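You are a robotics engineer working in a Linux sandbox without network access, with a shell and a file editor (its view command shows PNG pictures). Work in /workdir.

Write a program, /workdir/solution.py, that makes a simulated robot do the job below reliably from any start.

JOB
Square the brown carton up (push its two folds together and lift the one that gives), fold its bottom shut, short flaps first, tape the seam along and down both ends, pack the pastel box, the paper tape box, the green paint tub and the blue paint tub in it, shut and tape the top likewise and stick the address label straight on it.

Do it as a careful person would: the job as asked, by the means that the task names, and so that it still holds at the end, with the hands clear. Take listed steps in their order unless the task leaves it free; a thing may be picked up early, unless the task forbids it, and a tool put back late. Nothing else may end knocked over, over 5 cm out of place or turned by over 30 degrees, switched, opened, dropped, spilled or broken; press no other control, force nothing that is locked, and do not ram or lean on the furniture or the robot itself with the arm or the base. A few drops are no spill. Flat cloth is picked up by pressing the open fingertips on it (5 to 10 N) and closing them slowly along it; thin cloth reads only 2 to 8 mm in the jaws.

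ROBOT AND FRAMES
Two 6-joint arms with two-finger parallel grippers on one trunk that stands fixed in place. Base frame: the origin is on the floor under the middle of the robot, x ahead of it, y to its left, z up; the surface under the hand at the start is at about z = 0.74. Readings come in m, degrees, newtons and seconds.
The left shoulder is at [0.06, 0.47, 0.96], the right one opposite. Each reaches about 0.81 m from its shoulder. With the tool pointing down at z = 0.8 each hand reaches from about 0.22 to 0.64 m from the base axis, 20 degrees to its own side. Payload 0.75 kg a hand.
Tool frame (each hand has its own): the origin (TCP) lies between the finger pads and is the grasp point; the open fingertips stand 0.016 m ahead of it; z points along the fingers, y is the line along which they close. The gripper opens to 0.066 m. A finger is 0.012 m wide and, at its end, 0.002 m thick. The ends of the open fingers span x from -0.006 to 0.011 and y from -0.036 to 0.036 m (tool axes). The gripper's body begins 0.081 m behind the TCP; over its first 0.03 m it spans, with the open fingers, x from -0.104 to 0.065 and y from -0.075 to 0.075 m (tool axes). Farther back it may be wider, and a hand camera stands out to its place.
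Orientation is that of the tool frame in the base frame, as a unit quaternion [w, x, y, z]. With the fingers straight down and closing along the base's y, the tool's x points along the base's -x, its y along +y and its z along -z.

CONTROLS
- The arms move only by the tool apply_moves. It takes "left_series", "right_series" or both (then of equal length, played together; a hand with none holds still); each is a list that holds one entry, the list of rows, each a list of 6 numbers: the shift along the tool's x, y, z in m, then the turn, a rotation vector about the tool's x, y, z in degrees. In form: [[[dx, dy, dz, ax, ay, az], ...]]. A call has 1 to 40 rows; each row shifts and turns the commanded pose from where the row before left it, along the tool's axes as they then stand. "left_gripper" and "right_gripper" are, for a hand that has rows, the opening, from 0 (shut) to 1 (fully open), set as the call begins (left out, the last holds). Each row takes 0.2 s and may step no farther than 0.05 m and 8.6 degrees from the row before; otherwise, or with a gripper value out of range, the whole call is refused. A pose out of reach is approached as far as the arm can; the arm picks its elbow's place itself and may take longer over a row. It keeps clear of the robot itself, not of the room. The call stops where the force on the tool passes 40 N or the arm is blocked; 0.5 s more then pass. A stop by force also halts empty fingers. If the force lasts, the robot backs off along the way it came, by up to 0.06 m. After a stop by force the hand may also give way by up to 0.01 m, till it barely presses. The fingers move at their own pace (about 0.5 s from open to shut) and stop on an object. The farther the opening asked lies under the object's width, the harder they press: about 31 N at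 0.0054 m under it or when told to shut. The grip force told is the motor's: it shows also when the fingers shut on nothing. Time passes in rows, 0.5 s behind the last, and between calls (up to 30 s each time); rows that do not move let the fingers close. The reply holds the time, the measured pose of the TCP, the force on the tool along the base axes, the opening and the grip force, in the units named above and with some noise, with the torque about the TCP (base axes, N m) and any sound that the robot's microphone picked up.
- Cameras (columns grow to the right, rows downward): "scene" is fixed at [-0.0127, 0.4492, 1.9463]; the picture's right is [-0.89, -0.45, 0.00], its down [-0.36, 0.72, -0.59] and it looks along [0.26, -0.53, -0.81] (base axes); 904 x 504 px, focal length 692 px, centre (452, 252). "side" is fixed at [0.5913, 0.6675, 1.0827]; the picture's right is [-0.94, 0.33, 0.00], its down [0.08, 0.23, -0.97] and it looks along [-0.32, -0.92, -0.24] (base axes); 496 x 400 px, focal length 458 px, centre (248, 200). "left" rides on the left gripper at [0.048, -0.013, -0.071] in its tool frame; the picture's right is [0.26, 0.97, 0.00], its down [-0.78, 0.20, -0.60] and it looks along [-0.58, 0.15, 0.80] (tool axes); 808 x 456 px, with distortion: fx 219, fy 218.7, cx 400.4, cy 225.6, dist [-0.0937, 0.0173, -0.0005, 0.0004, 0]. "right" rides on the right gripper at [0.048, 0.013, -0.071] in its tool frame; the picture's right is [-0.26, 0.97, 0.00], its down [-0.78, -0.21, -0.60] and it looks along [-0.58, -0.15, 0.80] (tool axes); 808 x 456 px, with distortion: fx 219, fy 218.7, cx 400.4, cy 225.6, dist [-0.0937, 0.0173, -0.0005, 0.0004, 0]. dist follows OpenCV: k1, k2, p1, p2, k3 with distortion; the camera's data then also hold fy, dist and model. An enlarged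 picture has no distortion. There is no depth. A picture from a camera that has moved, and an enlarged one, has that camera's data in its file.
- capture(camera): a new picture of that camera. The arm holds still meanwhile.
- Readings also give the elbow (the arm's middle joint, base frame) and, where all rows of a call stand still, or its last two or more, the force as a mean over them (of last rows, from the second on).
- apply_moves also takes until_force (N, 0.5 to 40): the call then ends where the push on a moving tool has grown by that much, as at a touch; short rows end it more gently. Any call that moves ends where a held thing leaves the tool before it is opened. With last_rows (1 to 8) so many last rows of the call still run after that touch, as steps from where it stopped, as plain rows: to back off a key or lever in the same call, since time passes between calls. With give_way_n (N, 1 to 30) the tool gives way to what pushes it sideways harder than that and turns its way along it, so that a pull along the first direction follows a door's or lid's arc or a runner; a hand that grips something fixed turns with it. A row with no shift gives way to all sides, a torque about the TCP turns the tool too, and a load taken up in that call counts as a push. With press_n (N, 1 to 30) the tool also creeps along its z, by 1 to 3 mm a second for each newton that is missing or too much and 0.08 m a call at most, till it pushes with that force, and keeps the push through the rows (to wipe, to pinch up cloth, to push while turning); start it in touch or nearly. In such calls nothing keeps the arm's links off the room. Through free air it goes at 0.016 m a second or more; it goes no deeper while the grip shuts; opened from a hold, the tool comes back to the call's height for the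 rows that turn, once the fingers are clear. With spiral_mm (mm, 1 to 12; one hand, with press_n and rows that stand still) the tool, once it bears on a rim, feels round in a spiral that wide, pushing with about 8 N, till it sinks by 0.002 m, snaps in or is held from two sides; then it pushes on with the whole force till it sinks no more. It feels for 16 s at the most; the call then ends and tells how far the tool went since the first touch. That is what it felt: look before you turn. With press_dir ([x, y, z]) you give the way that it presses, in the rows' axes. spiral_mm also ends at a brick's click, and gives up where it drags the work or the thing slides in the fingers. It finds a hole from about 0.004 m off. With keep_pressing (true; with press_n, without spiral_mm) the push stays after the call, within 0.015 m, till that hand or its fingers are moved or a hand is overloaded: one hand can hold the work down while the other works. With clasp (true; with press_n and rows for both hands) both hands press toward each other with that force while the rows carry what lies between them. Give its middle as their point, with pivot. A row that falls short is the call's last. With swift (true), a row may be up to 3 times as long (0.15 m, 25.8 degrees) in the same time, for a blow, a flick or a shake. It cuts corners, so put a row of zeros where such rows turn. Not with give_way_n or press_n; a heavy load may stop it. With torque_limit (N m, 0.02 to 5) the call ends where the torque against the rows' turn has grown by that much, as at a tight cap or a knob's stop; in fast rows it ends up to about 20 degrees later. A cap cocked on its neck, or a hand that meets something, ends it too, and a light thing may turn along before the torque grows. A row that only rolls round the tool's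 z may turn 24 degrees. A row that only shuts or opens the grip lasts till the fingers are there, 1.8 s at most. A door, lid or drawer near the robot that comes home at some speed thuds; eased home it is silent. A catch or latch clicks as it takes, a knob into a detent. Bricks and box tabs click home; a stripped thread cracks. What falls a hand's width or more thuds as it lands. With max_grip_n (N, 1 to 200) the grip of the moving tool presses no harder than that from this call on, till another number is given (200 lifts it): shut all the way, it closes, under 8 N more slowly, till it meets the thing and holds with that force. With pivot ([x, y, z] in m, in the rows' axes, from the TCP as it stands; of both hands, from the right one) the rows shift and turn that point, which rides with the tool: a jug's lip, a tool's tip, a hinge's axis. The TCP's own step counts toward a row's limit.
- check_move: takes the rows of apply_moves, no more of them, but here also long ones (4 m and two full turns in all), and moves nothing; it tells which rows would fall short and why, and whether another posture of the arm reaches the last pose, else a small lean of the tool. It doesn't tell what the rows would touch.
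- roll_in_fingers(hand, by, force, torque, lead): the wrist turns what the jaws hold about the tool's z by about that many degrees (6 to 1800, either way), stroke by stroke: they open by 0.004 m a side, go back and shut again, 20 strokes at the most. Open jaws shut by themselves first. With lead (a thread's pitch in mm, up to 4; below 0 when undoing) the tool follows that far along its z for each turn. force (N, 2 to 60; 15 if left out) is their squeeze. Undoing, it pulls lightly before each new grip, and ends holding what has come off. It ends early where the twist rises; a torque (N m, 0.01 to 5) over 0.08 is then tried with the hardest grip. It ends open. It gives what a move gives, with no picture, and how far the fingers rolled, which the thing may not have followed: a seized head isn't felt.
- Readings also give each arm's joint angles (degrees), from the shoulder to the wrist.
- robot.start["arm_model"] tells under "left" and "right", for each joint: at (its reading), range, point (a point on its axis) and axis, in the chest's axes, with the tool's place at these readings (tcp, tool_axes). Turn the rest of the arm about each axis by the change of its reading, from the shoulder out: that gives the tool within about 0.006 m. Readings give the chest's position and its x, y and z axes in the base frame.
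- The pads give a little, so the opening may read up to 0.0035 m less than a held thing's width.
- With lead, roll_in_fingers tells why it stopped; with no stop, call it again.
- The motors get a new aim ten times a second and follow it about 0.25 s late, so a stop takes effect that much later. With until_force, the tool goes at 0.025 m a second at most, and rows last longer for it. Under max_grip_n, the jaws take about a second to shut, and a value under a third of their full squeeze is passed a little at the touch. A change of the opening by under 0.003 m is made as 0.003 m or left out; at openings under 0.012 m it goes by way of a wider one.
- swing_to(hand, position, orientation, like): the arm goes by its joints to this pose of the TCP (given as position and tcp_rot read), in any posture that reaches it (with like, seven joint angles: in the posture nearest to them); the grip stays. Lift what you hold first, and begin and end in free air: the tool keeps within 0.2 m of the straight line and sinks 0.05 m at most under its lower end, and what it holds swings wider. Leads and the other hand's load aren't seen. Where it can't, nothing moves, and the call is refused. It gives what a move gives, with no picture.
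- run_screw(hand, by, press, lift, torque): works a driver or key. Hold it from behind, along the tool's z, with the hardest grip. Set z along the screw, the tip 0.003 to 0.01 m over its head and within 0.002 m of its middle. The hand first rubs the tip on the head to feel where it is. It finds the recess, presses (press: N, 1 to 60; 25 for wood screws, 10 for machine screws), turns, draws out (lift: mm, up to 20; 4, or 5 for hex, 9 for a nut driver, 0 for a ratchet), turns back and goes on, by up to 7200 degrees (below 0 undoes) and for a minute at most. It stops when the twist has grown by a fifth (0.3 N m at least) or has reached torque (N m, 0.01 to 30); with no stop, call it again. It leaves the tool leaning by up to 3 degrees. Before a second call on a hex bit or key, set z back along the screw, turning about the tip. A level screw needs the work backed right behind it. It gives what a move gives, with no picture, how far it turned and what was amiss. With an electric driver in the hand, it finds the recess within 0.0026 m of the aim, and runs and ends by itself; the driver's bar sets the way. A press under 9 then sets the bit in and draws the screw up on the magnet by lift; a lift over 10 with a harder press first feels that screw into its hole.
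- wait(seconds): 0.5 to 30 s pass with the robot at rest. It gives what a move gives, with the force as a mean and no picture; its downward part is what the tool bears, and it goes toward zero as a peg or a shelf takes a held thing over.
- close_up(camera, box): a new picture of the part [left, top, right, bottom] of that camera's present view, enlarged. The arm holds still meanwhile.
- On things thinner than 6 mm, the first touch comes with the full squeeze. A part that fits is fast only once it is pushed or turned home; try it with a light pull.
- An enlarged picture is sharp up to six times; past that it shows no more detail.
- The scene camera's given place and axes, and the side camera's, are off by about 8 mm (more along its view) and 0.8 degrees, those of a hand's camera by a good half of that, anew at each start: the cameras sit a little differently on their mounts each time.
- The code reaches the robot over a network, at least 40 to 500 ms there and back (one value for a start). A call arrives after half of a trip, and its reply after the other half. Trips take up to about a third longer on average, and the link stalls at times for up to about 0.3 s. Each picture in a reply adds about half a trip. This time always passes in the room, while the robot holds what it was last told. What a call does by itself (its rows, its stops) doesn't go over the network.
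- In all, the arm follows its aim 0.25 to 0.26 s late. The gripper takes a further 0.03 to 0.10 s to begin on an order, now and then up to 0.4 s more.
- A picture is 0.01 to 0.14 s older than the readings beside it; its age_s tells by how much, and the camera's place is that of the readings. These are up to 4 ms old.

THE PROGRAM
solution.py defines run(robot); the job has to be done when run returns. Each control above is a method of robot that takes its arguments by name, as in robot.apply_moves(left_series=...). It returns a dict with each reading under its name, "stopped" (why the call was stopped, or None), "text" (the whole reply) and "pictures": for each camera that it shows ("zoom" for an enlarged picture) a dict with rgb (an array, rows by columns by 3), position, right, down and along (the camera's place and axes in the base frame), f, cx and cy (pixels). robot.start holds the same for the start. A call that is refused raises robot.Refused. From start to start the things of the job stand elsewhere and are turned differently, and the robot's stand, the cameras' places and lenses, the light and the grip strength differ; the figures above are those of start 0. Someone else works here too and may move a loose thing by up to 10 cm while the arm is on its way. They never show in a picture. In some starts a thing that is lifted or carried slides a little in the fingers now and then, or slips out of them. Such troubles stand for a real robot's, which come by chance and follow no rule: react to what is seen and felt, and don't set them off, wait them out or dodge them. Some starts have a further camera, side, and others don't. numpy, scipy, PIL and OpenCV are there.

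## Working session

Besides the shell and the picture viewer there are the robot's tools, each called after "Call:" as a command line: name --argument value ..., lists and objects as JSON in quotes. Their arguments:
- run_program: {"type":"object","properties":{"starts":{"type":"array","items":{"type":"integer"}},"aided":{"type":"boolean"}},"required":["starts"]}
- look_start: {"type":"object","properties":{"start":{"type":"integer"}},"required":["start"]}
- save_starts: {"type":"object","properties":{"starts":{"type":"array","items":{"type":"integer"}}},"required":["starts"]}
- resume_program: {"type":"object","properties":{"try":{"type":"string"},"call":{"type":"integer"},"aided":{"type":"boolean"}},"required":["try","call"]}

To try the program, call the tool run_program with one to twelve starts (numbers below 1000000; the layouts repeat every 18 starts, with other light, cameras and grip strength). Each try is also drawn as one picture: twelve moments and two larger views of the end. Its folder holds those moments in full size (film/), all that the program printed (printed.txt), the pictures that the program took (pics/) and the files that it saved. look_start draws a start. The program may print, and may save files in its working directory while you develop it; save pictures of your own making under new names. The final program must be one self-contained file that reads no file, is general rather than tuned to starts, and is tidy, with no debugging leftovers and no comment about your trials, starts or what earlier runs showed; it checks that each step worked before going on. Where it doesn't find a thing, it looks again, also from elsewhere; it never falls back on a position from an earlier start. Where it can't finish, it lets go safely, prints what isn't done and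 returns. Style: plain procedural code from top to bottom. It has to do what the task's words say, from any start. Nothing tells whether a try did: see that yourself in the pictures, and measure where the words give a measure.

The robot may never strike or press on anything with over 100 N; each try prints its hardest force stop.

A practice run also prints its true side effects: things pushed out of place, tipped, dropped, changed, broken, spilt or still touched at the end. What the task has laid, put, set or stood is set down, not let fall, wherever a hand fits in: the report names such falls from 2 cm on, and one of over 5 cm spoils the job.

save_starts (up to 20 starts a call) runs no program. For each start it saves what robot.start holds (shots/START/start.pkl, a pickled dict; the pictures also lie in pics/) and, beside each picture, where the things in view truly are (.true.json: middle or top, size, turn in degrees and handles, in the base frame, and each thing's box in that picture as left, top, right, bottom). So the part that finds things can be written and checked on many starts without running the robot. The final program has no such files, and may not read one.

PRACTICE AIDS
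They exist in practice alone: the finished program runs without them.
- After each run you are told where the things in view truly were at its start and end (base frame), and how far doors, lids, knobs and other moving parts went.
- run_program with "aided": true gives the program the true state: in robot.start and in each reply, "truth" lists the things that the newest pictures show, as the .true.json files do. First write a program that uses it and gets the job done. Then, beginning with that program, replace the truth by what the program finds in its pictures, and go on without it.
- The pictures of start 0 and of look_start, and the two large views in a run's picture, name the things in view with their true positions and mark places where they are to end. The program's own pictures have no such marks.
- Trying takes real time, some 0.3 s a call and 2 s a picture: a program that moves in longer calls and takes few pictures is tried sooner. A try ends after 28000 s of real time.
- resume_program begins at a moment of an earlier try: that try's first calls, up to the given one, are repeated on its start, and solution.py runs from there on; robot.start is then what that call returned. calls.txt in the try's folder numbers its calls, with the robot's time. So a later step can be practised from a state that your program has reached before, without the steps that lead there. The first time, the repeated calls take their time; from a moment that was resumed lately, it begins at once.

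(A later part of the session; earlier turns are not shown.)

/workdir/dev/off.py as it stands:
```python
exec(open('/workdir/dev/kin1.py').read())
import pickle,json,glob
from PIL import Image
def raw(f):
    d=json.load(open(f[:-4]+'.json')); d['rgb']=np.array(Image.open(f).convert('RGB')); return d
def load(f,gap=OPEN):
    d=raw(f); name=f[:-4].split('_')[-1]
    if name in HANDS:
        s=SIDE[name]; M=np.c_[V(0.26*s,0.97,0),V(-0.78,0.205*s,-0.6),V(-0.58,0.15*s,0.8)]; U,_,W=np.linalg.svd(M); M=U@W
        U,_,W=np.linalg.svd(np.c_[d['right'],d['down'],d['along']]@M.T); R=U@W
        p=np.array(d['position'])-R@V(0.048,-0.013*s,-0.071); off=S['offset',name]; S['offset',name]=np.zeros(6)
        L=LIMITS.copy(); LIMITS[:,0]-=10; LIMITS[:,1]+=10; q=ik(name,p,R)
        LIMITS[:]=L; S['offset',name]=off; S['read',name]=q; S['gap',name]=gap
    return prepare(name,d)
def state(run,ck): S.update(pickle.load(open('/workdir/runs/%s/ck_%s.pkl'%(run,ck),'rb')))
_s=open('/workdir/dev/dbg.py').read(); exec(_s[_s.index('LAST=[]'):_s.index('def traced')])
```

Call:
run_program --starts '[57,36,87,38,44,55,48,65,66,71]' --aided true

```text
start 57: the program ran to its end; ended at 1704 s after 690 calls; force stops 0; side effects: none; picture: runs/095_start57/film.png
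truly, at the start (base frame, m): brown carton middle [0.339, -0.139, 0.742], turned -68.0 degrees; pastel box middle [0.381, 0.078, 0.75], turned -14.0 degrees; brown carton inside top [0.298, -0.156, 0.813], turned -68.0 degrees; paper tape box middle [0.41, 0.193, 0.755], turned -52.0 degrees; green paint tub middle [0.268, 0.078, 0.76], turned -71.0 degrees; blue paint tub middle [0.26, 0.147, 0.76], turned 3.0 degrees; address label middle [0.533, 0.21, 0.815], turned -113.0 degrees; brown carton back wall middle [0.392, -0.268, 0.751], turned to 178.0 degrees (shut 90.0, open 0.0); brown carton left wall middle [0.328, -0.111, 0.748], turned to 2.0 degrees (shut 90.0, open 0.0); brown carton back top flap middle [0.472, -0.235, 0.751], turned to 0.0 degrees (shut 90.0, open 0.0); brown carton back bottom flap middle [0.312, -0.301, 0.751], turned to 0.0 degrees (shut 90.0, open 0.0); brown carton front top flap middle [0.419, -0.106, 0.742], turned to 0.0 degrees (shut 90.0, open 0.0); brown carton left top flap middle [0.404, -0.08, 0.748], turned to 0.0 degrees (shut 90.0, open 0.0); brown carton front bottom flap middle [0.259, -0.171, 0.742], turned to 0.0 degrees (shut 90.0, open 0.0); brown carton left bottom flap middle [0.252, -0.142, 0.748], turned to 0.0 degrees (shut 90.0, open 0.0); brown carton right top flap middle [0.48, -0.265, 0.744], turned to -0.0 degrees (shut 90.0, open 0.0)
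truly, at the end (base frame, m): brown carton middle [0.315, -0.194, 0.792], turned 151.0 degrees; pastel box middle [0.41, -0.143, 0.757], turned -120.0 degrees; brown carton inside top [0.35, -0.131, 0.748], turned 151.0 degrees; paper tape box middle [0.355, -0.11, 0.759], turned -120.0 degrees; green paint tub middle [0.365, -0.09, 0.794], turned -128.0 degrees; blue paint tub middle [0.344, -0.13, 0.794], turned -57.0 degrees; address label middle [0.38, -0.108, 0.845], turned -120.0 degrees; green brush pen cap middle [0.267, 0.34, 0.768], turned -90.0 degrees; orange brush pen cap middle [0.267, 0.38, 0.768], turned -90.0 degrees; brown carton front top flap middle [0.332, -0.163, 0.843], turned to 90.4 degrees (shut 90.0, open 0.0); pink brush pen cap middle [0.267, 0.42, 0.768], turned -90.0 degrees; blue brush pen cap middle [0.267, 0.46, 0.768], turned -90.0 degrees; brown carton left top flap middle [0.405, -0.163, 0.834], turned to 98.8 degrees (shut 90.0, open 0.0); pen deck middle [0.357, 0.46, 0.756], turned -90.0 degrees; red brush pen cap middle [0.267, 0.5, 0.768], turned -90.0 degrees; cap board middle [0.267, 0.46, 0.751], turned -90.0 degrees
truly, parts that move: brown carton back wall turns from 90 (shut) to 0 (open) degrees: 178 at the start, 45 to 178 on the way, 92.7 at the end; brown carton left wall turns from 90 (shut) to 0 (open) degrees: 2 at the start, 2 to 135 on the way, 87.3 at the end; brown carton back top flap turns from 90 (shut) to 0 (open) degrees: 0 at the start, -80.2 to 90.7 on the way, 90.6 at the end; brown carton back bottom flap turns from 90 (shut) to 0 (open) degrees: 0 at the start, 0 to 90.6 on the way, 90 at the end; brown carton front top flap turns from 90 (shut) to 0 (open) degrees: 0 at the start, -80.6 to 90.6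 on the way, 90.4 at the end; brown carton left top flap turns from 90 (shut) to 0 (open) degrees: 0 at the start, 0 to 163.5 on the way, 98.8 at the end; brown carton front bottom flap turns from 90 (shut) to 0 (open) degrees: 0 at the start, -0.3 to 90.5 on the way, 90 at the end; brown carton left bottom flap turns from 90 (shut) to 0 (open) degrees: 0 at the start, 0 to 163.7 on the way, 89.7 at the end

start 36: the program ran to its end; ended at 1931 s after 735 calls; force stops 1, the hardest at 40 N; side effects: none; picture: runs/095_start36/film.png
truly, at the start (base frame, m): brown carton middle [0.368, -0.282, 0.742], turned -90.0 degrees; pastel box middle [0.387, -0.045, 0.75], turned 12.0 degrees; brown carton inside top [0.324, -0.281, 0.813], turned -90.0 degrees; paper tape box middle [0.386, 0.098, 0.755], turned -176.0 degrees; green paint tub middle [0.268, -0.007, 0.76], turned -143.0 degrees; blue paint tub middle [0.279, 0.07, 0.76], turned 83.0 degrees; address label middle [0.504, 0.0, 0.815], turned -91.0 degrees; brown carton back top flap middle [0.454, -0.422, 0.751], turned to 0.0 degrees (shut 90.0, open 0.0); green brush pen cap middle [0.267, 0.19, 0.768], turned -90.0 degrees; brown carton back wall middle [0.368, -0.422, 0.751], turned to 178.0 degrees (shut 90.0, open 0.0); label feeder middle [0.542, -0.001, 0.777], turned -91.0 degrees; orange brush pen cap middle [0.267, 0.23, 0.768], turned -90.0 degrees; pillar knob middle [0.472, 0.2, 0.765], turned -90.0 degrees; blue tape gun middle [0.467, -0.6, 0.769], turned 19.0 degrees; brown carton back bottom flap middle [0.282, -0.421, 0.751], turned to 0.0 degrees (shut 90.0, open 0.0); brown carton front top flap middle [0.455, -0.282, 0.742], turned to 0.0 degrees (shut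 90.0, open 0.0)
truly, at the end (base frame, m): brown carton middle [0.311, -0.192, 0.793], turned 151.0 degrees; pastel box middle [0.402, -0.142, 0.757], turned 62.0 degrees; brown carton inside top [0.346, -0.129, 0.748], turned 151.0 degrees; paper tape box middle [0.346, -0.113, 0.759], turned 62.0 degrees; green paint tub middle [0.358, -0.093, 0.794], turned 164.0 degrees; blue paint tub middle [0.336, -0.133, 0.794], turned 26.0 degrees; address label middle [0.377, -0.109, 0.845], turned -124.0 degrees; red brush pen cap middle [0.267, 0.35, 0.768], turned -90.0 degrees; blue brush pen cap middle [0.267, 0.31, 0.768], turned -90.0 degrees; brown carton front top flap middle [0.328, -0.161, 0.843], turned to 90.3 degrees (shut 90.0, open 0.0); pink brush pen cap middle [0.267, 0.27, 0.768], turned -90.0 degrees; pen deck middle [0.357, 0.31, 0.756], turned -90.0 degrees; cap board middle [0.267, 0.31, 0.751], turned -90.0 degrees; brown carton left top flap middle [0.4, -0.161, 0.835], turned to 97.2 degrees (shut 90.0, open 0.0); orange brush pen cap middle [0.267, 0.23, 0.768], turned -90.0 degrees; deck rest middle [0.357, 0.31, 0.746], turned -90.0 degrees
truly, parts that move: brown carton back top flap turns from 90 (shut) to 0 (open) degrees: 0 at the start, -80.1 to 90.6 on the way, 90.4 at the end; brown carton back wall turns from 90 (shut) to 0 (open) degrees: 178 at the start, 47.9 to 178 on the way, 92.8 at the end; brown carton back bottom flap turns from 90 (shut) to 0 (open) degrees: 0 at the start, 0 to 90.6 on the way, 89.9 at the end; brown carton front top flap turns from 90 (shut) to 0 (open) degrees: 0 at the start, -80.5 to 90.5 on the way, 90.3 at the end; brown carton left top flap turns from 90 (shut) to 0 (open) degrees: 0 at the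 start, 0 to 165.4 on the way, 97.2 at the end; brown carton left wall turns from 90 (shut) to 0 (open) degrees: 2 at the start, 2 to 132.1 on the way, 87.2 at the end; brown carton left bottom flap turns from 90 (shut) to 0 (open) degrees: 0 at the start, 0 to 163.1 on the way, 89.7 at the end; brown carton front bottom flap turns from 90 (shut) to 0 (open) degrees: 0 at the start, -0.5 to 90.5 on the way, 89.9 at the end

start 87: the program ran to its end; ended at 1680 s after 681 calls; force stops 0; side effects: none; picture: runs/095_start87/film.png
truly, at the start (base frame, m): brown carton middle [0.3, -0.228, 0.742], turned 25.0 degrees; pastel box middle [0.342, -0.015, 0.75], turned -4.0 degrees; brown carton inside top [0.319, -0.269, 0.813], turned 25.0 degrees; paper tape box middle [0.394, 0.083, 0.755], turned -39.0 degrees; green paint tub middle [0.248, 0.018, 0.76], turned -20.0 degrees; blue paint tub middle [0.279, 0.141, 0.76], turned 94.0 degrees; address label middle [0.536, -0.004, 0.815], turned -87.0 degrees; blue tape gun middle [0.402, -0.521, 0.769], turned 15.0 degrees; brown carton back bottom flap middle [0.463, -0.247, 0.751], turned to 0.0 degrees (shut 90.0, open 0.0); brown carton front bottom flap middle [0.336, -0.306, 0.742], turned to 0.0 degrees (shut 90.0, open 0.0); brown carton back top flap middle [0.39, -0.091, 0.751], turned to 0.0 degrees (shut 90.0, open 0.0); brown carton left bottom flap middle [0.307, -0.316, 0.748], turned to 0.0 degrees (shut 90.0, open 0.0); leaflet middle [0.698, -0.304, 0.873], turned -87.0 degrees; brown carton right top flap middle [0.419, -0.082, 0.744], turned to -0.0 degrees (shut 90.0, open 0.0); brown carton back wall middle [0.426, -0.169, 0.751], turned to 178.0 degrees (shut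 90.0, open 0.0); label feeder middle [0.574, -0.003, 0.777], turned -87.0 degrees
truly, at the end (base frame, m): brown carton middle [0.298, -0.19, 0.792], turned 150.0 degrees; pastel box middle [0.392, -0.143, 0.757], turned -121.0 degrees; brown carton inside top [0.334, -0.128, 0.748], turned 150.0 degrees; paper tape box middle [0.341, -0.11, 0.759], turned -120.0 degrees; green paint tub middle [0.353, -0.089, 0.794], turned -74.0 degrees; blue paint tub middle [0.327, -0.131, 0.794], turned 31.0 degrees; address label middle [0.366, -0.11, 0.845], turned -120.0 degrees; brown carton front top flap middle [0.316, -0.159, 0.843], turned to 90.5 degrees (shut 90.0, open 0.0); blue brush pen cap middle [0.217, 0.36, 0.768], turned -90.0 degrees; pink brush pen cap middle [0.217, 0.32, 0.768], turned -90.0 degrees; pen deck middle [0.307, 0.36, 0.756], turned -90.0 degrees; orange brush pen cap middle [0.217, 0.28, 0.768], turned -90.0 degrees; deck rest middle [0.307, 0.36, 0.746], turned -90.0 degrees; brown carton left top flap middle [0.39, -0.16, 0.835], turned to 97.0 degrees (shut 90.0, open 0.0); green brush pen cap middle [0.217, 0.24, 0.768], turned -90.0 degrees; cap board middle [0.217, 0.36, 0.751], turned -90.0 degrees
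truly, parts that move: brown carton back bottom flap turns from 90 (shut) to 0 (open) degrees: 0 at the start, 0 to 90.7 on the way, 90 at the end; brown carton front bottom flap turns from 90 (shut) to 0 (open) degrees: 0 at the start, 0 to 90.5 on the way, 90 at the end; brown carton back top flap turns from 90 (shut) to 0 (open) degrees: 0 at the start, -80.3 to 90.7 on the way, 90.6 at the end; brown carton left bottom flap turns from 90 (shut) to 0 (open) degrees: 0 at the start, 0 to 161.7 on the way, 89.7 at the end; brown carton right top flap turns from 90 (shut) to 0 (open) degrees: -0 at the start, -0.1 to 162.4 on the way, 96.4 at the end; brown carton back wall turns from 90 (shut) to 0 (open) degrees: 178 at the start, 47 to 178 on the way, 91.2 at the end; brown carton left wall turns from 90 (shut) to 0 (open) degrees: 2 at the start, 2 to 133 on the way, 88.8 at the end; brown carton front top flap turns from 90 (shut) to 0 (open) degrees: 0 at the start, -81.4 to 90.7 on the way, 90.5 at the end

start 38: the program ran to its end; ended at 1830 s after 734 calls; force stops 1, the hardest at 42 N; side effects: none; picture: runs/095_start38/film.png
truly, at the start (base frame, m): brown carton middle [0.47, -0.119, 0.742], turned -89.0 degrees; pastel box middle [0.483, 0.031, 0.75], turned -7.0 degrees; brown carton inside top [0.425, -0.12, 0.813], turned -89.0 degrees; paper tape box middle [0.33, 0.202, 0.755], turned -151.0 degrees; green paint tub middle [0.322, 0.088, 0.76], turned -79.0 degrees; blue paint tub middle [0.501, 0.202, 0.76], turned 74.0 degrees; address label middle [0.595, 0.096, 0.815], turned -61.0 degrees; green brush pen cap middle [0.317, 0.34, 0.768], turned -90.0 degrees; brown carton left bottom flap middle [0.387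, -0.09, 0.748], turned to 0.0 degrees (shut 90.0, open 0.0); brown carton front bottom flap middle [0.383, -0.12, 0.742], turned to 0.0 degrees (shut 90.0, open 0.0); orange brush pen cap middle [0.317, 0.38, 0.768], turned -90.0 degrees; brown carton left wall middle [0.469, -0.089, 0.748], turned to 2.0 degrees (shut 90.0, open 0.0); brown carton back bottom flap middle [0.385, -0.26, 0.751], turned to 0.0 degrees (shut 90.0, open 0.0); label feeder middle [0.628, 0.114, 0.777], turned -61.0 degrees; pink brush pen cap middle [0.317, 0.42, 0.768], turned -90.0 degrees; pillar knob middle [0.522, 0.35, 0.765], turned -90.0 degrees
truly, at the end (base frame, m): brown carton middle [0.306, -0.196, 0.792], turned 150.0 degrees; pastel box middle [0.401, -0.152, 0.757], turned -120.0 degrees; brown carton inside top [0.342, -0.134, 0.748], turned 150.0 degrees; paper tape box middle [0.347, -0.115, 0.759], turned 60.0 degrees; green paint tub middle [0.356, -0.099, 0.794], turned -145.0 degrees; blue paint tub middle [0.33, -0.139, 0.794], turned -14.0 degrees; address label middle [0.376, -0.114, 0.845], turned -121.0 degrees; green brush pen cap middle [0.317, 0.34, 0.768], turned -90.0 degrees; orange brush pen cap middle [0.317, 0.38, 0.768], turned -90.0 degrees; pink brush pen cap middle [0.317, 0.42, 0.768], turned -90.0 degrees; brown carton front top flap middle [0.324, -0.165, 0.843], turned to 90.5 degrees (shut 90.0, open 0.0); blue brush pen cap middle [0.317, 0.46, 0.768], turned -90.0 degrees; brown carton left top flap middle [0.397, -0.167, 0.833], turned to 99.3 degrees (shut 90.0, open 0.0); red brush pen cap middle [0.317, 0.5, 0.768], turned -90.0 degrees; cap board middle [0.317, 0.46, 0.751], turned -90.0 degrees; pen deck middle [0.407, 0.46, 0.756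], turned -90.0 degrees
truly, parts that move: brown carton left bottom flap turns from 90 (shut) to 0 (open) degrees: 0 at the start, 0 to 164.9 on the way, 89.7 at the end; brown carton front bottom flap turns from 90 (shut) to 0 (open) degrees: 0 at the start, -0.3 to 90.6 on the way, 90 at the end; brown carton left wall turns from 90 (shut) to 0 (open) degrees: 2 at the start, 2 to 133.9 on the way, 87.5 at the end; brown carton back bottom flap turns from 90 (shut) to 0 (open) degrees: 0 at the start, 0 to 90.5 on the way, 90 at the end; brown carton back wall turns from 90 (shut) to 0 (open) degrees: 178 at the start, 46.1 to 178 on the way, 92.5 at the end; brown carton back top flap turns from 90 (shut) to 0 (open) degrees: 0 at the start, -80.2 to 90.7 on the way, 90.7 at the end; brown carton front top flap turns from 90 (shut) to 0 (open) degrees: 0 at the start, -81.2 to 90.6 on the way, 90.5 at the end; brown carton right bottom flap turns from 90 (shut) to 0 (open) degrees: -0 at the start, -0 to 161.8 on the way, 92.6 at the end

start 44: the program ran to its end; ended at 1590 s after 628 calls; force stops 0; side effects: none; picture: runs/095_start44/film.png
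truly, at the start (base frame, m): brown carton middle [0.277, -0.089, 0.742], turned -102.0 degrees; pastel box middle [0.359, 0.074, 0.75], turned -3.0 degrees; brown carton inside top [0.234, -0.08, 0.813], turned -102.0 degrees; paper tape box middle [0.348, 0.205, 0.755], turned -137.0 degrees; green paint tub middle [0.263, 0.09, 0.76], turned 59.0 degrees; blue paint tub middle [0.476, -0.002, 0.76], turned 94.0 degrees; address label middle [0.517, 0.156, 0.815], turned -127.0 degrees; brown carton left wall middle [0.283, -0.06, 0.748], turned to 2.0 degrees (shut 90.0, open 0.0); brown carton left top flap middle [0.364, -0.076, 0.748], turned to 0.0 degrees (shut 90.0, open 0.0); brown carton left bottom flap middle [0.203, -0.043, 0.748], turned to 0.0 degrees (shut 90.0, open 0.0); brown carton front top flap middle [0.362, -0.107, 0.742], turned to 0.0 degrees (shut 90.0, open 0.0); brown carton front bottom flap middle [0.193, -0.072, 0.742], turned to 0.0 degrees (shut 90.0, open 0.0); brown carton back wall middle [0.249, -0.226, 0.751], turned to 178.0 degrees (shut 90.0, open 0.0); brown carton back top flap middle [0.334, -0.244, 0.751], turned to 0.0 degrees (shut 90.0, open 0.0); brown carton back bottom flap middle [0.164, -0.209, 0.751], turned to 0.0 degrees (shut 90.0, open 0.0); green brush pen cap middle [0.217, 0.34, 0.768], turned -90.0 degrees
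truly, at the end (base frame, m): brown carton middle [0.31, -0.191, 0.792], turned 150.0 degrees; pastel box middle [0.404, -0.143, 0.757], turned -121.0 degrees; brown carton inside top [0.346, -0.128, 0.748], turned 150.0 degrees; paper tape box middle [0.35, -0.112, 0.759], turned 60.0 degrees; green paint tub middle [0.361, -0.091, 0.794], turned 2.0 degrees; blue paint tub middle [0.336, -0.134, 0.794], turned 22.0 degrees; address label middle [0.379, -0.109, 0.845], turned -120.0 degrees; brown carton front top flap middle [0.328, -0.16, 0.843], turned to 90.3 degrees (shut 90.0, open 0.0); orange brush pen cap middle [0.217, 0.38, 0.768], turned -90.0 degrees; green brush pen cap middle [0.217, 0.34, 0.768], turned -90.0 degrees; pink brush pen cap middle [0.217, 0.42, 0.768], turned -90.0 degrees; brown carton left top flap middle [0.4, -0.161, 0.834], turned to 97.8 degrees (shut 90.0, open 0.0); blue brush pen cap middle [0.217, 0.46, 0.768], turned -90.0 degrees; pillar knob middle [0.422, 0.35, 0.765], turned -90.0 degrees; pen deck middle [0.307, 0.46, 0.756], turned -90.0 degrees; pillar knob middle [0.422, 0.41, 0.765], turned -90.0 degrees
truly, parts that move: brown carton left wall turns from 90 (shut) to 0 (open) degrees: 2 at the start, 2 to 133.3 on the way, 87.2 at the end; brown carton left top flap turns from 90 (shut) to 0 (open) degrees: 0 at the start, 0 to 162.5 on the way, 97.8 at the end; brown carton left bottom flap turns from 90 (shut) to 0 (open) degrees: 0 at the start, 0 to 162.4 on the way, 89.7 at the end; brown carton front top flap turns from 90 (shut) to 0 (open) degrees: 0 at the start, -80 to 90.5 on the way, 90.3 at the end; brown carton front bottom flap turns from 90 (shut) to 0 (open) degrees: 0 at the start, -0.2 to 90.6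 on the way, 90 at the end; brown carton back wall turns from 90 (shut) to 0 (open) degrees: 178 at the start, 46.7 to 178 on the way, 92.8 at the end; brown carton back top flap turns from 90 (shut) to 0 (open) degrees: 0 at the start, -79.9 to 90.6 on the way, 90.5 at the end; brown carton back bottom flap turns from 90 (shut) to 0 (open) degrees: 0 at the start, 0 to 90.7 on the way, 90 at the end

start 55: the program ran to its end; ended at 1697 s after 665 calls; force stops 0; side effects: none; picture: runs/095_start55/film.png
truly, at the start (base frame, m): brown carton middle [0.293, -0.127, 0.742], turned -77.0 degrees; pastel box middle [0.24, 0.058, 0.75], turned -165.0 degrees; brown carton inside top [0.249, -0.137, 0.813], turned -77.0 degrees; paper tape box middle [0.33, 0.217, 0.755], turned 84.0 degrees; green paint tub middle [0.213, 0.155, 0.76], turned 11.0 degrees; blue paint tub middle [0.399, 0.085, 0.76], turned 95.0 degrees; address label middle [0.492, 0.073, 0.815], turned -83.0 degrees; brown carton left wall middle [0.286, -0.098, 0.748], turned to 2.0 degrees (shut 90.0, open 0.0); brown carton left bottom flap middle [0.206, -0.116, 0.748], turned to 0.0 degrees (shut 90.0, open 0.0); brown carton left top flap middle [0.366, -0.079, 0.748], turned to 0.0 degrees (shut 90.0, open 0.0); brown carton front bottom flap middle [0.209, -0.146, 0.742], turned to 0.0 degrees (shut 90.0, open 0.0); label feeder middle [0.53, 0.078, 0.777], turned -83.0 degrees; brown carton front top flap middle [0.377, -0.108, 0.742], turned to 0.0 degrees (shut 90.0, open 0.0); brown carton back wall middle [0.324, -0.263, 0.751], turned to 178.0 degrees (shut 90.0, open 0.0); green brush pen cap middle [0.217, 0.34, 0.768], turned -90.0 degrees; pillar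 knob middle [0.422, 0.35, 0.765], turned -90.0 degrees
truly, at the end (base frame, m): brown carton middle [0.313, -0.196, 0.792], turned 152.0 degrees; pastel box middle [0.402, -0.146, 0.757], turned -114.0 degrees; brown carton inside top [0.346, -0.133, 0.748], turned 152.0 degrees; paper tape box middle [0.349, -0.115, 0.759], turned 62.0 degrees; green paint tub middle [0.359, -0.095, 0.794], turned -26.0 degrees; blue paint tub middle [0.335, -0.14, 0.794], turned -3.0 degrees; address label middle [0.377, -0.11, 0.845], turned -117.0 degrees; brown carton front top flap middle [0.329, -0.165, 0.843], turned to 90.3 degrees (shut 90.0, open 0.0); green brush pen cap middle [0.217, 0.34, 0.768], turned -90.0 degrees; orange brush pen cap middle [0.217, 0.38, 0.768], turned -90.0 degrees; pink brush pen cap middle [0.217, 0.42, 0.768], turned -90.0 degrees; pillar knob middle [0.422, 0.35, 0.765], turned -90.0 degrees; pen deck middle [0.307, 0.46, 0.756], turned -90.0 degrees; brown carton left top flap middle [0.402, -0.164, 0.834], turned to 97.6 degrees (shut 90.0, open 0.0); blue tape gun middle [0.371, -0.471, 0.769], turned 25.0 degrees; deck rest middle [0.307, 0.46, 0.746], turned -90.0 degrees
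truly, parts that move: brown carton left wall turns from 90 (shut) to 0 (open) degrees: 2 at the start, 2 to 131.7 on the way, 87.3 at the end; brown carton left bottom flap turns from 90 (shut) to 0 (open) degrees: 0 at the start, 0 to 163.1 on the way, 89.7 at the end; brown carton left top flap turns from 90 (shut) to 0 (open) degrees: 0 at the start, 0 to 161.9 on the way, 97.6 at the end; brown carton front bottom flap turns from 90 (shut) to 0 (open) degrees: 0 at the start, -0.2 to 90.5 on the way, 90 at the end; brown carton front top flap turns from 90 (shut) to 0 (open) degrees: 0 at the start, -81.6 to 90.5 on the way, 90.3 at the end; brown carton back wall turns from 90 (shut) to 0 (open) degrees: 178 at the start, 48.3 to 178 on the way, 92.7 at the end; brown carton back bottom flap turns from 90 (shut) to 0 (open) degrees: 0 at the start, 0 to 90.5 on the way, 90 at the end; brown carton back top flap turns from 90 (shut) to 0 (open) degrees: 0 at the start, -80.8 to 90.6 on the way, 90.5 at the end

start 48: the program ran to its end; ended at 1780 s after 663 calls; force stops 0; side effects: none; picture: runs/095_start48/film.png
truly, at the start (base frame, m): brown carton middle [0.365, -0.162, 0.742], turned -110.0 degrees; pastel box middle [0.366, 0.089, 0.75], turned -71.0 degrees; brown carton inside top [0.323, -0.146, 0.813], turned -110.0 degrees; paper tape box middle [0.226, 0.086, 0.755], turned 70.0 degrees; green paint tub middle [0.321, 0.185, 0.76], turned 151.0 degrees; blue paint tub middle [0.215, -0.038, 0.76], turned 165.0 degrees; address label middle [0.525, 0.083, 0.815], turned -97.0 degrees; brown carton back top flap middle [0.398, -0.323, 0.751], turned to 0.0 degrees (shut 90.0, open 0.0); brown carton front top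 flap middle [0.446, -0.191, 0.742], turned to 0.0 degrees (shut 90.0, open 0.0); brown carton back wall middle [0.317, -0.293, 0.751], turned to 178.0 degrees (shut 90.0, open 0.0); brown carton left top flap middle [0.453, -0.162, 0.748], turned to 0.0 degrees (shut 90.0, open 0.0); leaflet middle [0.682, -0.358, 0.873], turned -92.0 degrees; blue tape gun middle [0.391, -0.483, 0.769], turned -11.0 degrees; brown carton left wall middle [0.376, -0.133, 0.748], turned to 2.0 degrees (shut 90.0, open 0.0); brown carton back bottom flap middle [0.236, -0.263, 0.751], turned to 0.0 degrees (shut 90.0, open 0.0); label feeder middle [0.562, 0.079, 0.777], turned -97.0 degrees
truly, at the end (base frame, m): brown carton middle [0.304, -0.194, 0.793], turned 152.0 degrees; pastel box middle [0.401, -0.14, 0.757], turned -117.0 degrees; brown carton inside top [0.338, -0.131, 0.748], turned 152.0 degrees; paper tape box middle [0.347, -0.107, 0.759], turned 62.0 degrees; green paint tub middle [0.355, -0.088, 0.794], turned 80.0 degrees; blue paint tub middle [0.333, -0.131, 0.794], turned -143.0 degrees; address label middle [0.371, -0.106, 0.845], turned -118.0 degrees; brown carton front top flap middle [0.321, -0.163, 0.843], turned to 90.3 degrees (shut 90.0, open 0.0); orange brush pen cap middle [0.217, 0.33, 0.768], turned -90.0 degrees; pen deck middle [0.307, 0.41, 0.756], turned -90.0 degrees; green brush pen cap middle [0.217, 0.29, 0.768], turned -90.0 degrees; deck rest middle [0.307, 0.41, 0.746], turned -90.0 degrees; brown carton left top flap middle [0.393, -0.162, 0.835], turned to 97.5 degrees (shut 90.0, open 0.0); cap board middle [0.217, 0.41, 0.751], turned -90.0 degrees; pillar knob middle [0.422, 0.3, 0.765], turned -90.0 degrees; blue tape gun middle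 [0.377, -0.504, 0.769], turned 4.0 degrees
truly, parts that move: brown carton back top flap turns from 90 (shut) to 0 (open) degrees: 0 at the start, -80.9 to 90.6 on the way, 90.5 at the end; brown carton front top flap turns from 90 (shut) to 0 (open) degrees: 0 at the start, -80.8 to 90.5 on the way, 90.3 at the end; brown carton back wall turns from 90 (shut) to 0 (open) degrees: 178 at the start, 46.3 to 178 on the way, 92.7 at the end; brown carton left top flap turns from 90 (shut) to 0 (open) degrees: 0 at the start, 0 to 162.7 on the way, 97.5 at the end; brown carton left wall turns from 90 (shut) to 0 (open) degrees: 2 at the start, 2 to 133.7 on the way, 87.3 at the end; brown carton back bottom flap turns from 90 (shut) to 0 (open) degrees: 0 at the start, 0 to 90.6 on the way, 90 at the end; brown carton front bottom flap turns from 90 (shut) to 0 (open) degrees: 0 at the start, 0 to 90.6 on the way, 89.9 at the end; brown carton left bottom flap turns from 90 (shut) to 0 (open) degrees: 0 at the start, 0 to 162.5 on the way, 89.7 at the end

start 65: the program ran to its end; ended at 1746 s after 650 calls; force stops 0; side effects: none; picture: runs/095_start65/film.png
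truly, at the start (base frame, m): brown carton middle [0.453, -0.225, 0.742], turned -94.0 degrees; pastel box middle [0.289, -0.065, 0.75], turned 9.0 degrees; brown carton inside top [0.409, -0.222, 0.813], turned -94.0 degrees; paper tape box middle [0.395, 0.02, 0.755], turned 105.0 degrees; green paint tub middle [0.228, -0.177, 0.76], turned 74.0 degrees; blue paint tub middle [0.276, 0.027, 0.76], turned -175.0 degrees; address label middle [0.473, 0.043, 0.815], turned -87.0 degrees; label feeder middle [0.511, 0.045, 0.777], turned -87.0 degrees; brown carton back wall middle [0.443, -0.365, 0.751], turned to 178.0 degrees (shut 90.0, open 0.0); pillar knob middle [0.422, 0.2, 0.765], turned -90.0 degrees; brown carton back bottom flap middle [0.357, -0.358, 0.751], turned to 0.0 degrees (shut 90.0, open 0.0); brown carton right bottom flap middle [0.359, -0.389, 0.744], turned to -0.0 degrees (shut 90.0, open 0.0); green brush pen cap middle [0.217, 0.19, 0.768], turned -90.0 degrees; pillar middle [0.482, 0.2, 0.78], turned -90.0 degrees; brown carton back top flap middle [0.529, -0.371, 0.751], turned to 0.0 degrees (shut 90.0, open 0.0); brown carton left bottom flap middle [0.373, -0.189, 0.748], turned to 0.0 degrees (shut 90.0, open 0.0)
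truly, at the end (base frame, m): brown carton middle [0.306, -0.182, 0.792], turned 151.0 degrees; pastel box middle [0.398, -0.133, 0.757], turned 60.0 degrees; brown carton inside top [0.341, -0.119, 0.748], turned 151.0 degrees; paper tape box middle [0.344, -0.102, 0.759], turned 60.0 degrees; blue paint tub middle [0.333, -0.123, 0.794], turned 128.0 degrees; address label middle [0.377, -0.103, 0.845], turned -120.0 degrees; brown carton front top flap middle [0.323, -0.151, 0.843], turned to 90.5 degrees (shut 90.0, open 0.0); pen deck middle [0.307, 0.31, 0.756], turned -90.0 degrees; pink brush pen cap middle [0.217, 0.27, 0.768], turned -90.0 degrees; deck rest middle [0.307, 0.31, 0.746], turned -90.0 degrees; brown carton left top flap middle [0.396, -0.152, 0.83], turned to 104.2 degrees (shut 90.0, open 0.0); orange brush pen cap middle [0.217, 0.23, 0.768], turned -90.0 degrees; cap board middle [0.217, 0.31, 0.751], turned -90.0 degrees; pillar knob middle [0.422, 0.26, 0.765], turned -90.0 degrees; green brush pen cap middle [0.217, 0.19, 0.768], turned -90.0 degrees; pen stand foot middle [0.412, 0.475, 0.752], turned -90.0 degrees
truly, parts that move: brown carton back wall turns from 90 (shut) to 0 (open) degrees: 178 at the start, 45.7 to 178 on the way, 92.7 at the end; brown carton back bottom flap turns from 90 (shut) to 0 (open) degrees: 0 at the start, -1.5 to 90.5 on the way, 90 at the end; brown carton right bottom flap turns from 90 (shut) to 0 (open) degrees: -0 at the start, -0 to 162.9 on the way, 93.2 at the end; brown carton back top flap turns from 90 (shut) to 0 (open) degrees: 0 at the start, -79.4 to 90.7 on the way, 90.6 at the end; brown carton left bottom flap turns from 90 (shut) to 0 (open) degrees: 0 at the start, 0 to 164.2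 on the way, 89.7 at the end; brown carton left wall turns from 90 (shut) to 0 (open) degrees: 2 at the start, 2 to 134.3 on the way, 87.3 at the end; brown carton front bottom flap turns from 90 (shut) to 0 (open) degrees: 0 at the start, -1.5 to 90.5 on the way, 90 at the end; brown carton left top flap turns from 90 (shut) to 0 (open) degrees: 0 at the start, 0 to 171 on the way, 104.2 at the end

start 66: the program ran to its end; ended at 2035 s after 707 calls; force stops 0; side effects: none; picture: runs/095_start66/film.png
truly, at the start (base frame, m): brown carton middle [0.365, -0.162, 0.742], turned -110.0 degrees; pastel box middle [0.366, 0.089, 0.75], turned -71.0 degrees; brown carton inside top [0.323, -0.146, 0.813], turned -110.0 degrees; paper tape box middle [0.226, 0.086, 0.755], turned 70.0 degrees; green paint tub middle [0.321, 0.185, 0.76], turned 151.0 degrees; blue paint tub middle [0.215, -0.038, 0.76], turned 165.0 degrees; address label middle [0.525, 0.083, 0.815], turned -97.0 degrees; brown carton back top flap middle [0.398, -0.323, 0.751], turned to 0.0 degrees (shut 90.0, open 0.0); brown carton back wall middle [0.317, -0.293, 0.751], turned to 178.0 degrees (shut 90.0, open 0.0); brown carton front top flap middle [0.446, -0.192, 0.742], turned to 0.0 degrees (shut 90.0, open 0.0); brown carton left top flap middle [0.453, -0.162, 0.748], turned to 0.0 degrees (shut 90.0, open 0.0); brown carton left wall middle [0.376, -0.134, 0.748], turned to 2.0 degrees (shut 90.0, open 0.0); blue tape gun middle [0.391, -0.483, 0.769], turned -11.0 degrees; leaflet middle [0.682, -0.358, 0.873], turned -92.0 degrees; green brush pen cap middle [0.217, 0.29, 0.768], turned -90.0 degrees; pillar knob middle [0.422, 0.3, 0.765], turned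 -90.0 degrees
truly, at the end (base frame, m): brown carton middle [0.304, -0.188, 0.792], turned 152.0 degrees; pastel box middle [0.4, -0.134, 0.757], turned -115.0 degrees; brown carton inside top [0.338, -0.125, 0.748], turned 152.0 degrees; paper tape box middle [0.343, -0.105, 0.759], turned 62.0 degrees; green paint tub middle [0.354, -0.084, 0.794], turned 80.0 degrees; blue paint tub middle [0.333, -0.127, 0.794], turned 0.0 degrees; address label middle [0.366, -0.101, 0.845], turned -119.0 degrees; pink brush pen cap middle [0.217, 0.37, 0.768], turned -90.0 degrees; orange brush pen cap middle [0.217, 0.33, 0.768], turned -90.0 degrees; blue brush pen cap middle [0.217, 0.41, 0.768], turned -90.0 degrees; brown carton front top flap middle [0.321, -0.157, 0.843], turned to 90.4 degrees (shut 90.0, open 0.0); pen deck middle [0.307, 0.41, 0.756], turned -90.0 degrees; green brush pen cap middle [0.217, 0.29, 0.768], turned -90.0 degrees; red brush pen cap middle [0.217, 0.45, 0.768], turned -90.0 degrees; deck rest middle [0.307, 0.41, 0.746], turned -90.0 degrees; pillar knob middle [0.422, 0.36, 0.765], turned -90.0 degrees
truly, parts that move: brown carton back top flap turns from 90 (shut) to 0 (open) degrees: 0 at the start, -80.7 to 90.6 on the way, 90.5 at the end; brown carton back wall turns from 90 (shut) to 0 (open) degrees: 178 at the start, 46.7 to 178 on the way, 92.7 at the end; brown carton front top flap turns from 90 (shut) to 0 (open) degrees: 0 at the start, -82.3 to 90.7 on the way, 90.4 at the end; brown carton left top flap turns from 90 (shut) to 0 (open) degrees: 0 at the start, 0 to 168.6 on the way, 102.7 at the end; brown carton left wall turns from 90 (shut) to 0 (open) degrees: 2 at the start, 2 to 133.3 on the way, 87.3 at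 the end; brown carton back bottom flap turns from 90 (shut) to 0 (open) degrees: 0 at the start, 0 to 90.5 on the way, 90 at the end; brown carton front bottom flap turns from 90 (shut) to 0 (open) degrees: 0 at the start, 0 to 90.6 on the way, 90 at the end; brown carton left bottom flap turns from 90 (shut) to 0 (open) degrees: 0 at the start, 0 to 163.5 on the way, 89.7 at the end

start 71: the program ran to its end; ended at 1775 s after 673 calls; force stops 1, the hardest at 40 N; side effects: none; picture: runs/095_start71/film.png
truly, at the start (base frame, m): brown carton middle [0.389, -0.182, 0.742], turned -88.0 degrees; pastel box middle [0.479, 0.019, 0.75], turned 54.0 degrees; brown carton inside top [0.345, -0.184, 0.813], turned -88.0 degrees; paper tape box middle [0.544, 0.142, 0.755], turned -137.0 degrees; green paint tub middle [0.301, 0.079, 0.76], turned 51.0 degrees; blue paint tub middle [0.328, -0.009, 0.76], turned -12.0 degrees; address label middle [0.572, 0.009, 0.815], turned -84.0 degrees; brown carton back wall middle [0.395, -0.322, 0.751], turned to 178.0 degrees (shut 90.0, open 0.0); brown carton back bottom flap middle [0.309, -0.325, 0.751], turned to 0.0 degrees (shut 90.0, open 0.0); brown carton back top flap middle [0.481, -0.318, 0.751], turned to 0.0 degrees (shut 90.0, open 0.0); green brush pen cap middle [0.267, 0.24, 0.768], turned -90.0 degrees; brown carton left wall middle [0.388, -0.152, 0.748], turned to 2.0 degrees (shut 90.0, open 0.0); brown carton front bottom flap middle [0.303, -0.185, 0.742], turned to 0.0 degrees (shut 90.0, open 0.0); brown carton front top flap middle [0.475, -0.178, 0.742], turned to 0.0 degrees (shut 90.0, open 0.0); brown carton left bottom flap middle [0.306, -0.155, 0.748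], turned to 0.0 degrees (shut 90.0, open 0.0); brown carton left top flap middle [0.47, -0.148, 0.748], turned to 0.0 degrees (shut 90.0, open 0.0)
truly, at the end (base frame, m): brown carton middle [0.311, -0.191, 0.793], turned 152.0 degrees; pastel box middle [0.407, -0.14, 0.757], turned 61.0 degrees; brown carton inside top [0.344, -0.128, 0.748], turned 152.0 degrees; paper tape box middle [0.35, -0.107, 0.759], turned 63.0 degrees; green paint tub middle [0.36, -0.088, 0.794], turned -8.0 degrees; blue paint tub middle [0.339, -0.128, 0.794], turned -69.0 degrees; address label middle [0.373, -0.099, 0.845], turned -120.0 degrees; blue brush pen cap middle [0.267, 0.36, 0.768], turned -90.0 degrees; red brush pen cap middle [0.267, 0.4, 0.768], turned -90.0 degrees; pink brush pen cap middle [0.267, 0.32, 0.768], turned -90.0 degrees; orange brush pen cap middle [0.267, 0.28, 0.768], turned -90.0 degrees; brown carton front top flap middle [0.327, -0.16, 0.843], turned to 90.4 degrees (shut 90.0, open 0.0); pen deck middle [0.357, 0.36, 0.756], turned -90.0 degrees; cap board middle [0.267, 0.36, 0.751], turned -90.0 degrees; green brush pen cap middle [0.267, 0.24, 0.768], turned -90.0 degrees; deck rest middle [0.357, 0.36, 0.746], turned -90.0 degrees
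truly, parts that move: brown carton back wall turns from 90 (shut) to 0 (open) degrees: 178 at the start, 47.4 to 178 on the way, 92.8 at the end; brown carton back bottom flap turns from 90 (shut) to 0 (open) degrees: 0 at the start, 0 to 90.6 on the way, 90 at the end; brown carton back top flap turns from 90 (shut) to 0 (open) degrees: 0 at the start, -80.3 to 90.5 on the way, 90.4 at the end; brown carton left wall turns from 90 (shut) to 0 (open) degrees: 2 at the start, 2 to 132.6 on the way, 87.2 at the end; brown carton front bottom flap turns from 90 (shut) to 0 (open) degrees: 0 at the start, 0 to 90.5 on the way, 89.9 at the end; brown carton front top flap turns from 90 (shut) to 0 (open) degrees: 0 at the start, -81.2 to 90.6 on the way, 90.4 at the end; brown carton left bottom flap turns from 90 (shut) to 0 (open) degrees: 0 at the start, 0 to 162 on the way, 89.7 at the end; brown carton left top flap turns from 90 (shut) to 0 (open) degrees: 0 at the start, 0 to 163.3 on the way, 99.2 at the end
```

```bash
cd /workdir; python3 dev/sum.py 95 | sed 's/Not done.*//' | grep -v "label end\|END call" | sed 's/\[[0-9]*@[0-9]*\] *//g; s/~[0-9]* *//g; s/>> apply_moves stopped in //; s/the force on the tool passed its limit.*/F40/' | tr '\n' ' ' | sed 's/#####/\n/g' | cut -c1-900; cat runs/095_*/printed.txt | head
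```

```text
 095_start36     147 row 4 (left hand): F40  short(l96 r99 l0 r0) . . . . R R R . . RR RR R RR RR R RR . . . . . . R R S . tapeTrue short(l90 r? l97 r98) . . . . R . R R . . RRR RR RR R RR RR R . . . . . R RSR S . tapeTrue  
 095_start38 !110 find [left, pastel box, 0] False !122 find [left, pastel box, 1] False !144 grasp [left, pastel box, 2] False !146 find [left, pastel box, 3] False     230 row 4 (left hand): F40  short(l96 r96 l1 r0) . . R R . R . . R R RR RR R RR R R . . R . R S . tapeTrue short(l90 r93 l99 r104) . . R R . R . . R R R RR R R RR . . . R RSR S . tapeTrue  
 095_start44 short(l99 r103 l0 r0) . . . R . R R . . RR RR RR R RR R R R . . . . . . R R S . tapeTrue short(l90 r100 l98 r99) . . R . . R . R . . RRR R RR R RR R RR . . . . . R RSR S . tapeTrue  
 095_start48 short(l99 r99 l0 r0) . . RR . . . . . . R . . RR R R RR R RR RR . . . . . . R R S . tapeTrue short(l90 r96 l98 r100) . . R . R R . . RR RR R RR RR R RR . . . . . R R S . tapeTrue  
 095_start55 short(l96 r96 l0 r0) . . . . R . R R . . RR RR R RR RR R RR . . . . . . R R S . tapeTrue short(l90 r93 l98 r99) . . . . . R R R . . RRR R RR R RR R RR . . . . . R RSR S . tapeTrue  
 095_start57 short(l97 r98 l0 r0) . . R R R . . RR RR RR R RR R RR . . . . . R R S . tapeTrue short(l90 r94 l99 r102) . . R . SR R . . RR R RR R RR RR R . . . . . . R RSR S . tapeTrue  
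 095_start65 short(l98 r96 l0 r0) . . R . R . R . . RR RR R RR RR R RR . . . . . R R S . tapeTrue short(l90 r93 l104 r102) . . R . R R . . RRR R RR R RR RR R . . . . . R RSR S . tapeTrue  
 095_start66 short(l99 r95 l0 r0) . . R R . R . . RR RR R RR RR R RR . . . . . . R R S . tapeTrue short(l90 r? l103 r98) . . R . R . R . . RR RR R R RR RR R . . . . . R RSR S . tapeTrue  
 095_start71 !104 find [left, pastel box, 0] False     173 row 4 (left hand): F40  short(l98 r101 l0 r0) . . R R . R . . RR RR R RR RR R RR . . !342 see_hang -> False . . . . R R S . tapeTrue short(l90 r98 l99 r97) . . . R R . R . . RR RR R RR RR R RR . . . . . . R R S . tapeTrue  
 095_start87 short(l95 r96 l0 r0) . . RR R . R . . R R RR RR R RR RR . . . . . R R S . tapeTrue short(l90 r? l97 r96) . . R . R R . . RR RR R RR R R R R . . . R R SRS . tapeTrue  
```

```bash
cd /workdir && cat dev/lids.py dev/tails.py; rm -f pics/a.png; python3 dev/lids.py $(ls runs | grep ^095); grep -h "label end" runs/095_*/log.txt | cut -c1-170
```

```text
import sys
exec(open('/workdir/dev/off.py').read())
ims=[]
for run in sys.argv[1:]:
    try: state(run,'12')
    except Exception: state(run,'11')
    f=sorted(glob.glob('/workdir/runs/%s/pics/*_right.png'%run))[-1]
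    pic=load(f); c,yaw,u,v=frame()
    a,b=np.meshgrid(np.arange(-0.12,0.12,0.0006),np.arange(-0.085,0.085,0.0006))
    im=np.clip(cv2.remap(pic['rgb'],np.float32(project(pic,c+LID*Z+a[...,None]*u-b[...,None]*v)),None,cv2.INTER_LINEAR),0,255).astype(np.uint8).copy()
    cv2.putText(im,run,(2,12),0,0.45,(255,0,0),1); ims.append(im)
while len(ims)%3: ims.append(0*ims[0])
cv2.imwrite('/workdir/pics/a.png',np.vstack([np.hstack(ims[k:k+3]) for k in range(0,len(ims),3)])[...,::-1])
import sys
exec(open('/workdir/dev/off.py').read())
rows=[]
for run in sys.argv[1:]:
    fs=sorted(glob.glob('/workdir/runs/%s/pics/*_zoom.png'%run)); ims=[]
    for f,ck in ((fs[0],'6'),(fs[-1],'12')):
        try: state(run,ck)
        except Exception: continue
        d=raw(f); mount=S['mount','scene']
        K=np.array([[d['f'],0,d['cx']],[0,d['f'],d['cy']],[0,0,1]]); pic=dict(name='scene',K=K,told=(np.array(d['position']),np.c_[d['right'],d['down'],d['along']])); place(pic)
        c,yaw,u,v=frame()
        a,b=np.meshgrid(np.arange(-0.075,0.075,0.001),np.arange(-0.02,0.11,0.001))
        im=cv2.remap(d['rgb'],np.float32(project(pic,c+LID*Z-0.1036*u-a[...,None]*v-b[...,None]*Z)),None,cv2.INTER_LINEAR).astype(np.float32)
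        im=np.clip(im*200/np.percentile(im[40:110,10:140,0],60),0,255).astype(np.uint8).copy()
        for k in range(11): cv2.line(im,(0,20+10*k),(8 if k%5 else 20,20+10*k),(255,0,0),1)
        cv2.putText(im,run[:3]+' '+run[9:]+' '+ck,(2,12),0,0.4,(255,0,0),1); ims.append(im)
    rows+=ims+[0*rows[0] if rows else 0*ims[0]]*(2-len(ims))
while len(rows)%8: rows.append(0*rows[0])
cv2.imwrite('/workdir/pics/a.png',np.vstack([np.hstack(rows[k:k+8]) for k in range(0,len(rows),8)])[...,::-1])
 735   label end 377,-109,845 yaw -124.0 tilt 0 [0.844, 0.845] in tool -233,-416,202 on box 22,39,53 -4 gap 65.50 lag -1,1,-2
 734   label end 376,-114,845 yaw -121.0 tilt 1 [0.844, 0.845] in tool -229,-428,198 on box 26,36,53 -2 gap 66.00 lag 0,3,-2
 628   label end 379,-109,845 yaw -120.0 tilt 0 [0.844, 0.845] in tool -235,-415,203 on box 24,35,53 -0 gap 65.90 lag -2,1,-1
 663   label end 371,-106,845 yaw -118.0 tilt 0 [0.844, 0.845] in tool -227,-411,210 on box 14,35,53 -0 gap 65.80 lag 0,1,-2
 665   label end 377,-110,845 yaw -117.0 tilt 0 [0.844, 0.845] in tool -245,-397,217 on box 24,34,53 1 gap 65.50 lag -2,-5,1
 690   label end 380,-108,845 yaw -120.0 tilt 1 [0.844, 0.845] in tool -236,-411,205 on box 24,35,53 -1 gap 66.00 lag 0,-1,0
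 650   label end 377,-103,845 yaw -120.0 tilt 1 [0.844, 0.845] in tool -236,-401,211 on box 22,37,53 0 gap 65.80 lag -1,-2,0
 707   label end 366,-101,845 yaw -119.0 tilt 0 [0.844, 0.845] in tool -213,-423,200 on box 10,31,53 -1 gap 66.10 lag -1,5,1
 673   label end 373,-99,845 yaw -120.0 tilt 0 [0.844, 0.845] in tool -226,-405,205 on box 12,39,53 -2 gap 65.90 lag -2,0,-3
 681   label end 366,-110,845 yaw -120.0 tilt 1 [0.844, 0.845] in tool -223,-419,207 on box 16,26,53 -1 gap 66.10 lag -1,0,1
```

View /workdir/pics/a.png

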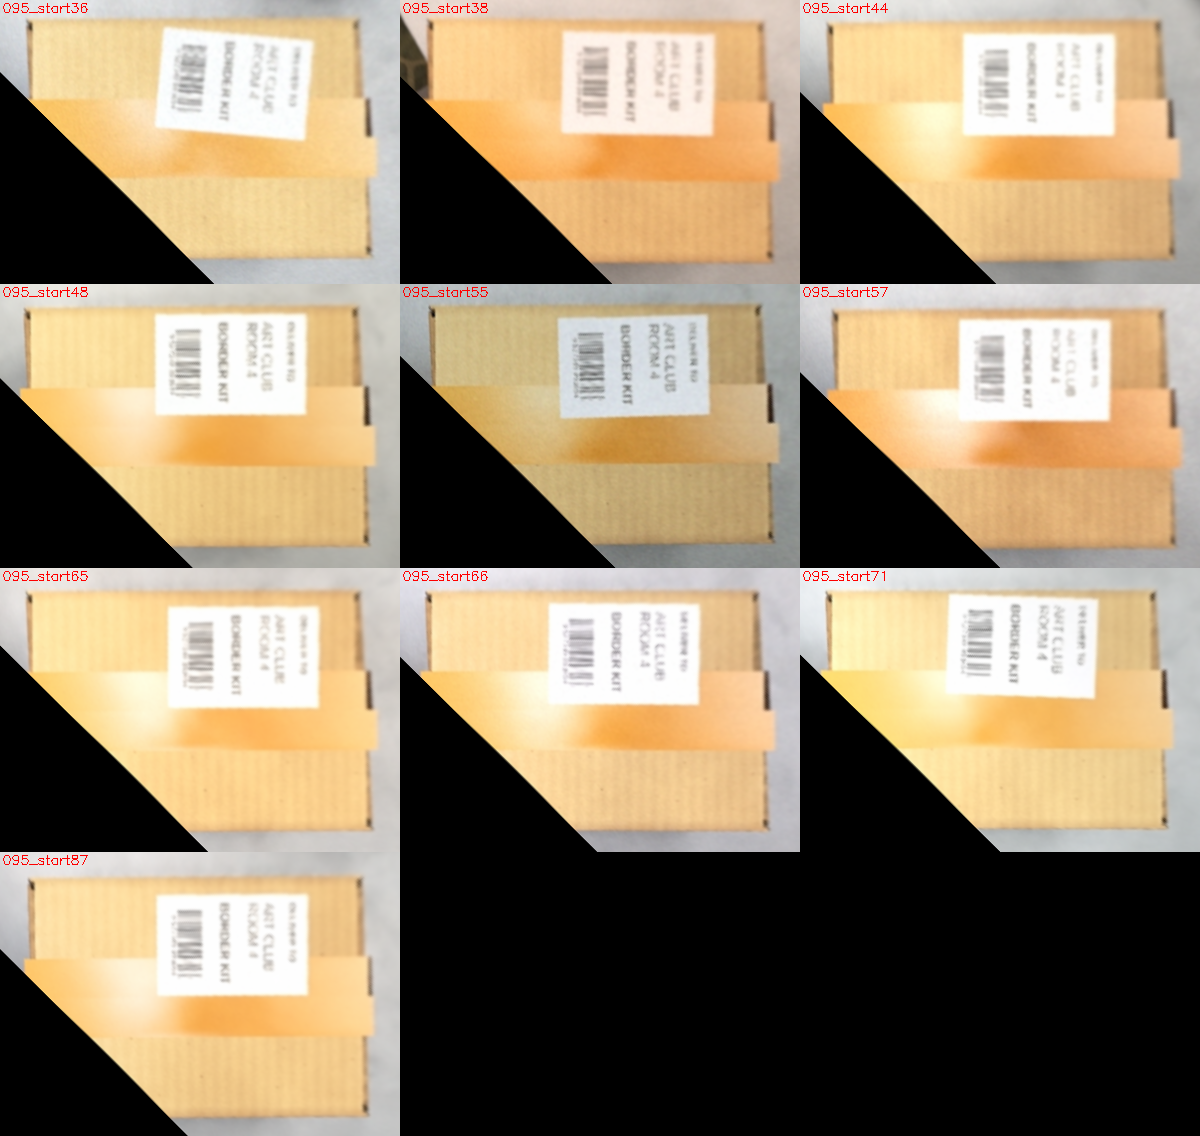

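```bash
cd /workdir && rm -f pics/a.png; python3 dev/tails.py $(ls runs | grep ^095); ls runs/095_start36 runs/095_start36/film; ls runs/095_start36/pics | tail -20
```

```text
runs/095_start36:
calls.txt
ck_1.pkl
ck_10.pkl
ck_11.pkl
ck_12.pkl
ck_2.pkl
ck_3.pkl
ck_4.pkl
ck_5.pkl
ck_6.pkl
ck_7.pkl
ck_8.pkl
ck_9.pkl
film
film.png
log.txt
pics
printed.txt
solution.py

runs/095_start36/film:
00_0s.png
01_76s.png
02_167s.png
03_313s.png
04_615s.png
05_787s.png
06_864s.png
07_1147s.png
08_1449s.png
09_1626s.png
10_1753s.png
11_1931s.png
698_left.json
698_left.png
700_right.json
700_right.png
701_scene.json
701_scene.png
740_right.json
740_right.png
742_right.json
742_right.png
744_right.json
744_right.png
748_right.json
748_right.png
749_scene.json
749_scene.png
785_right.json
785_right.png
786_zoom.json
786_zoom.png
```

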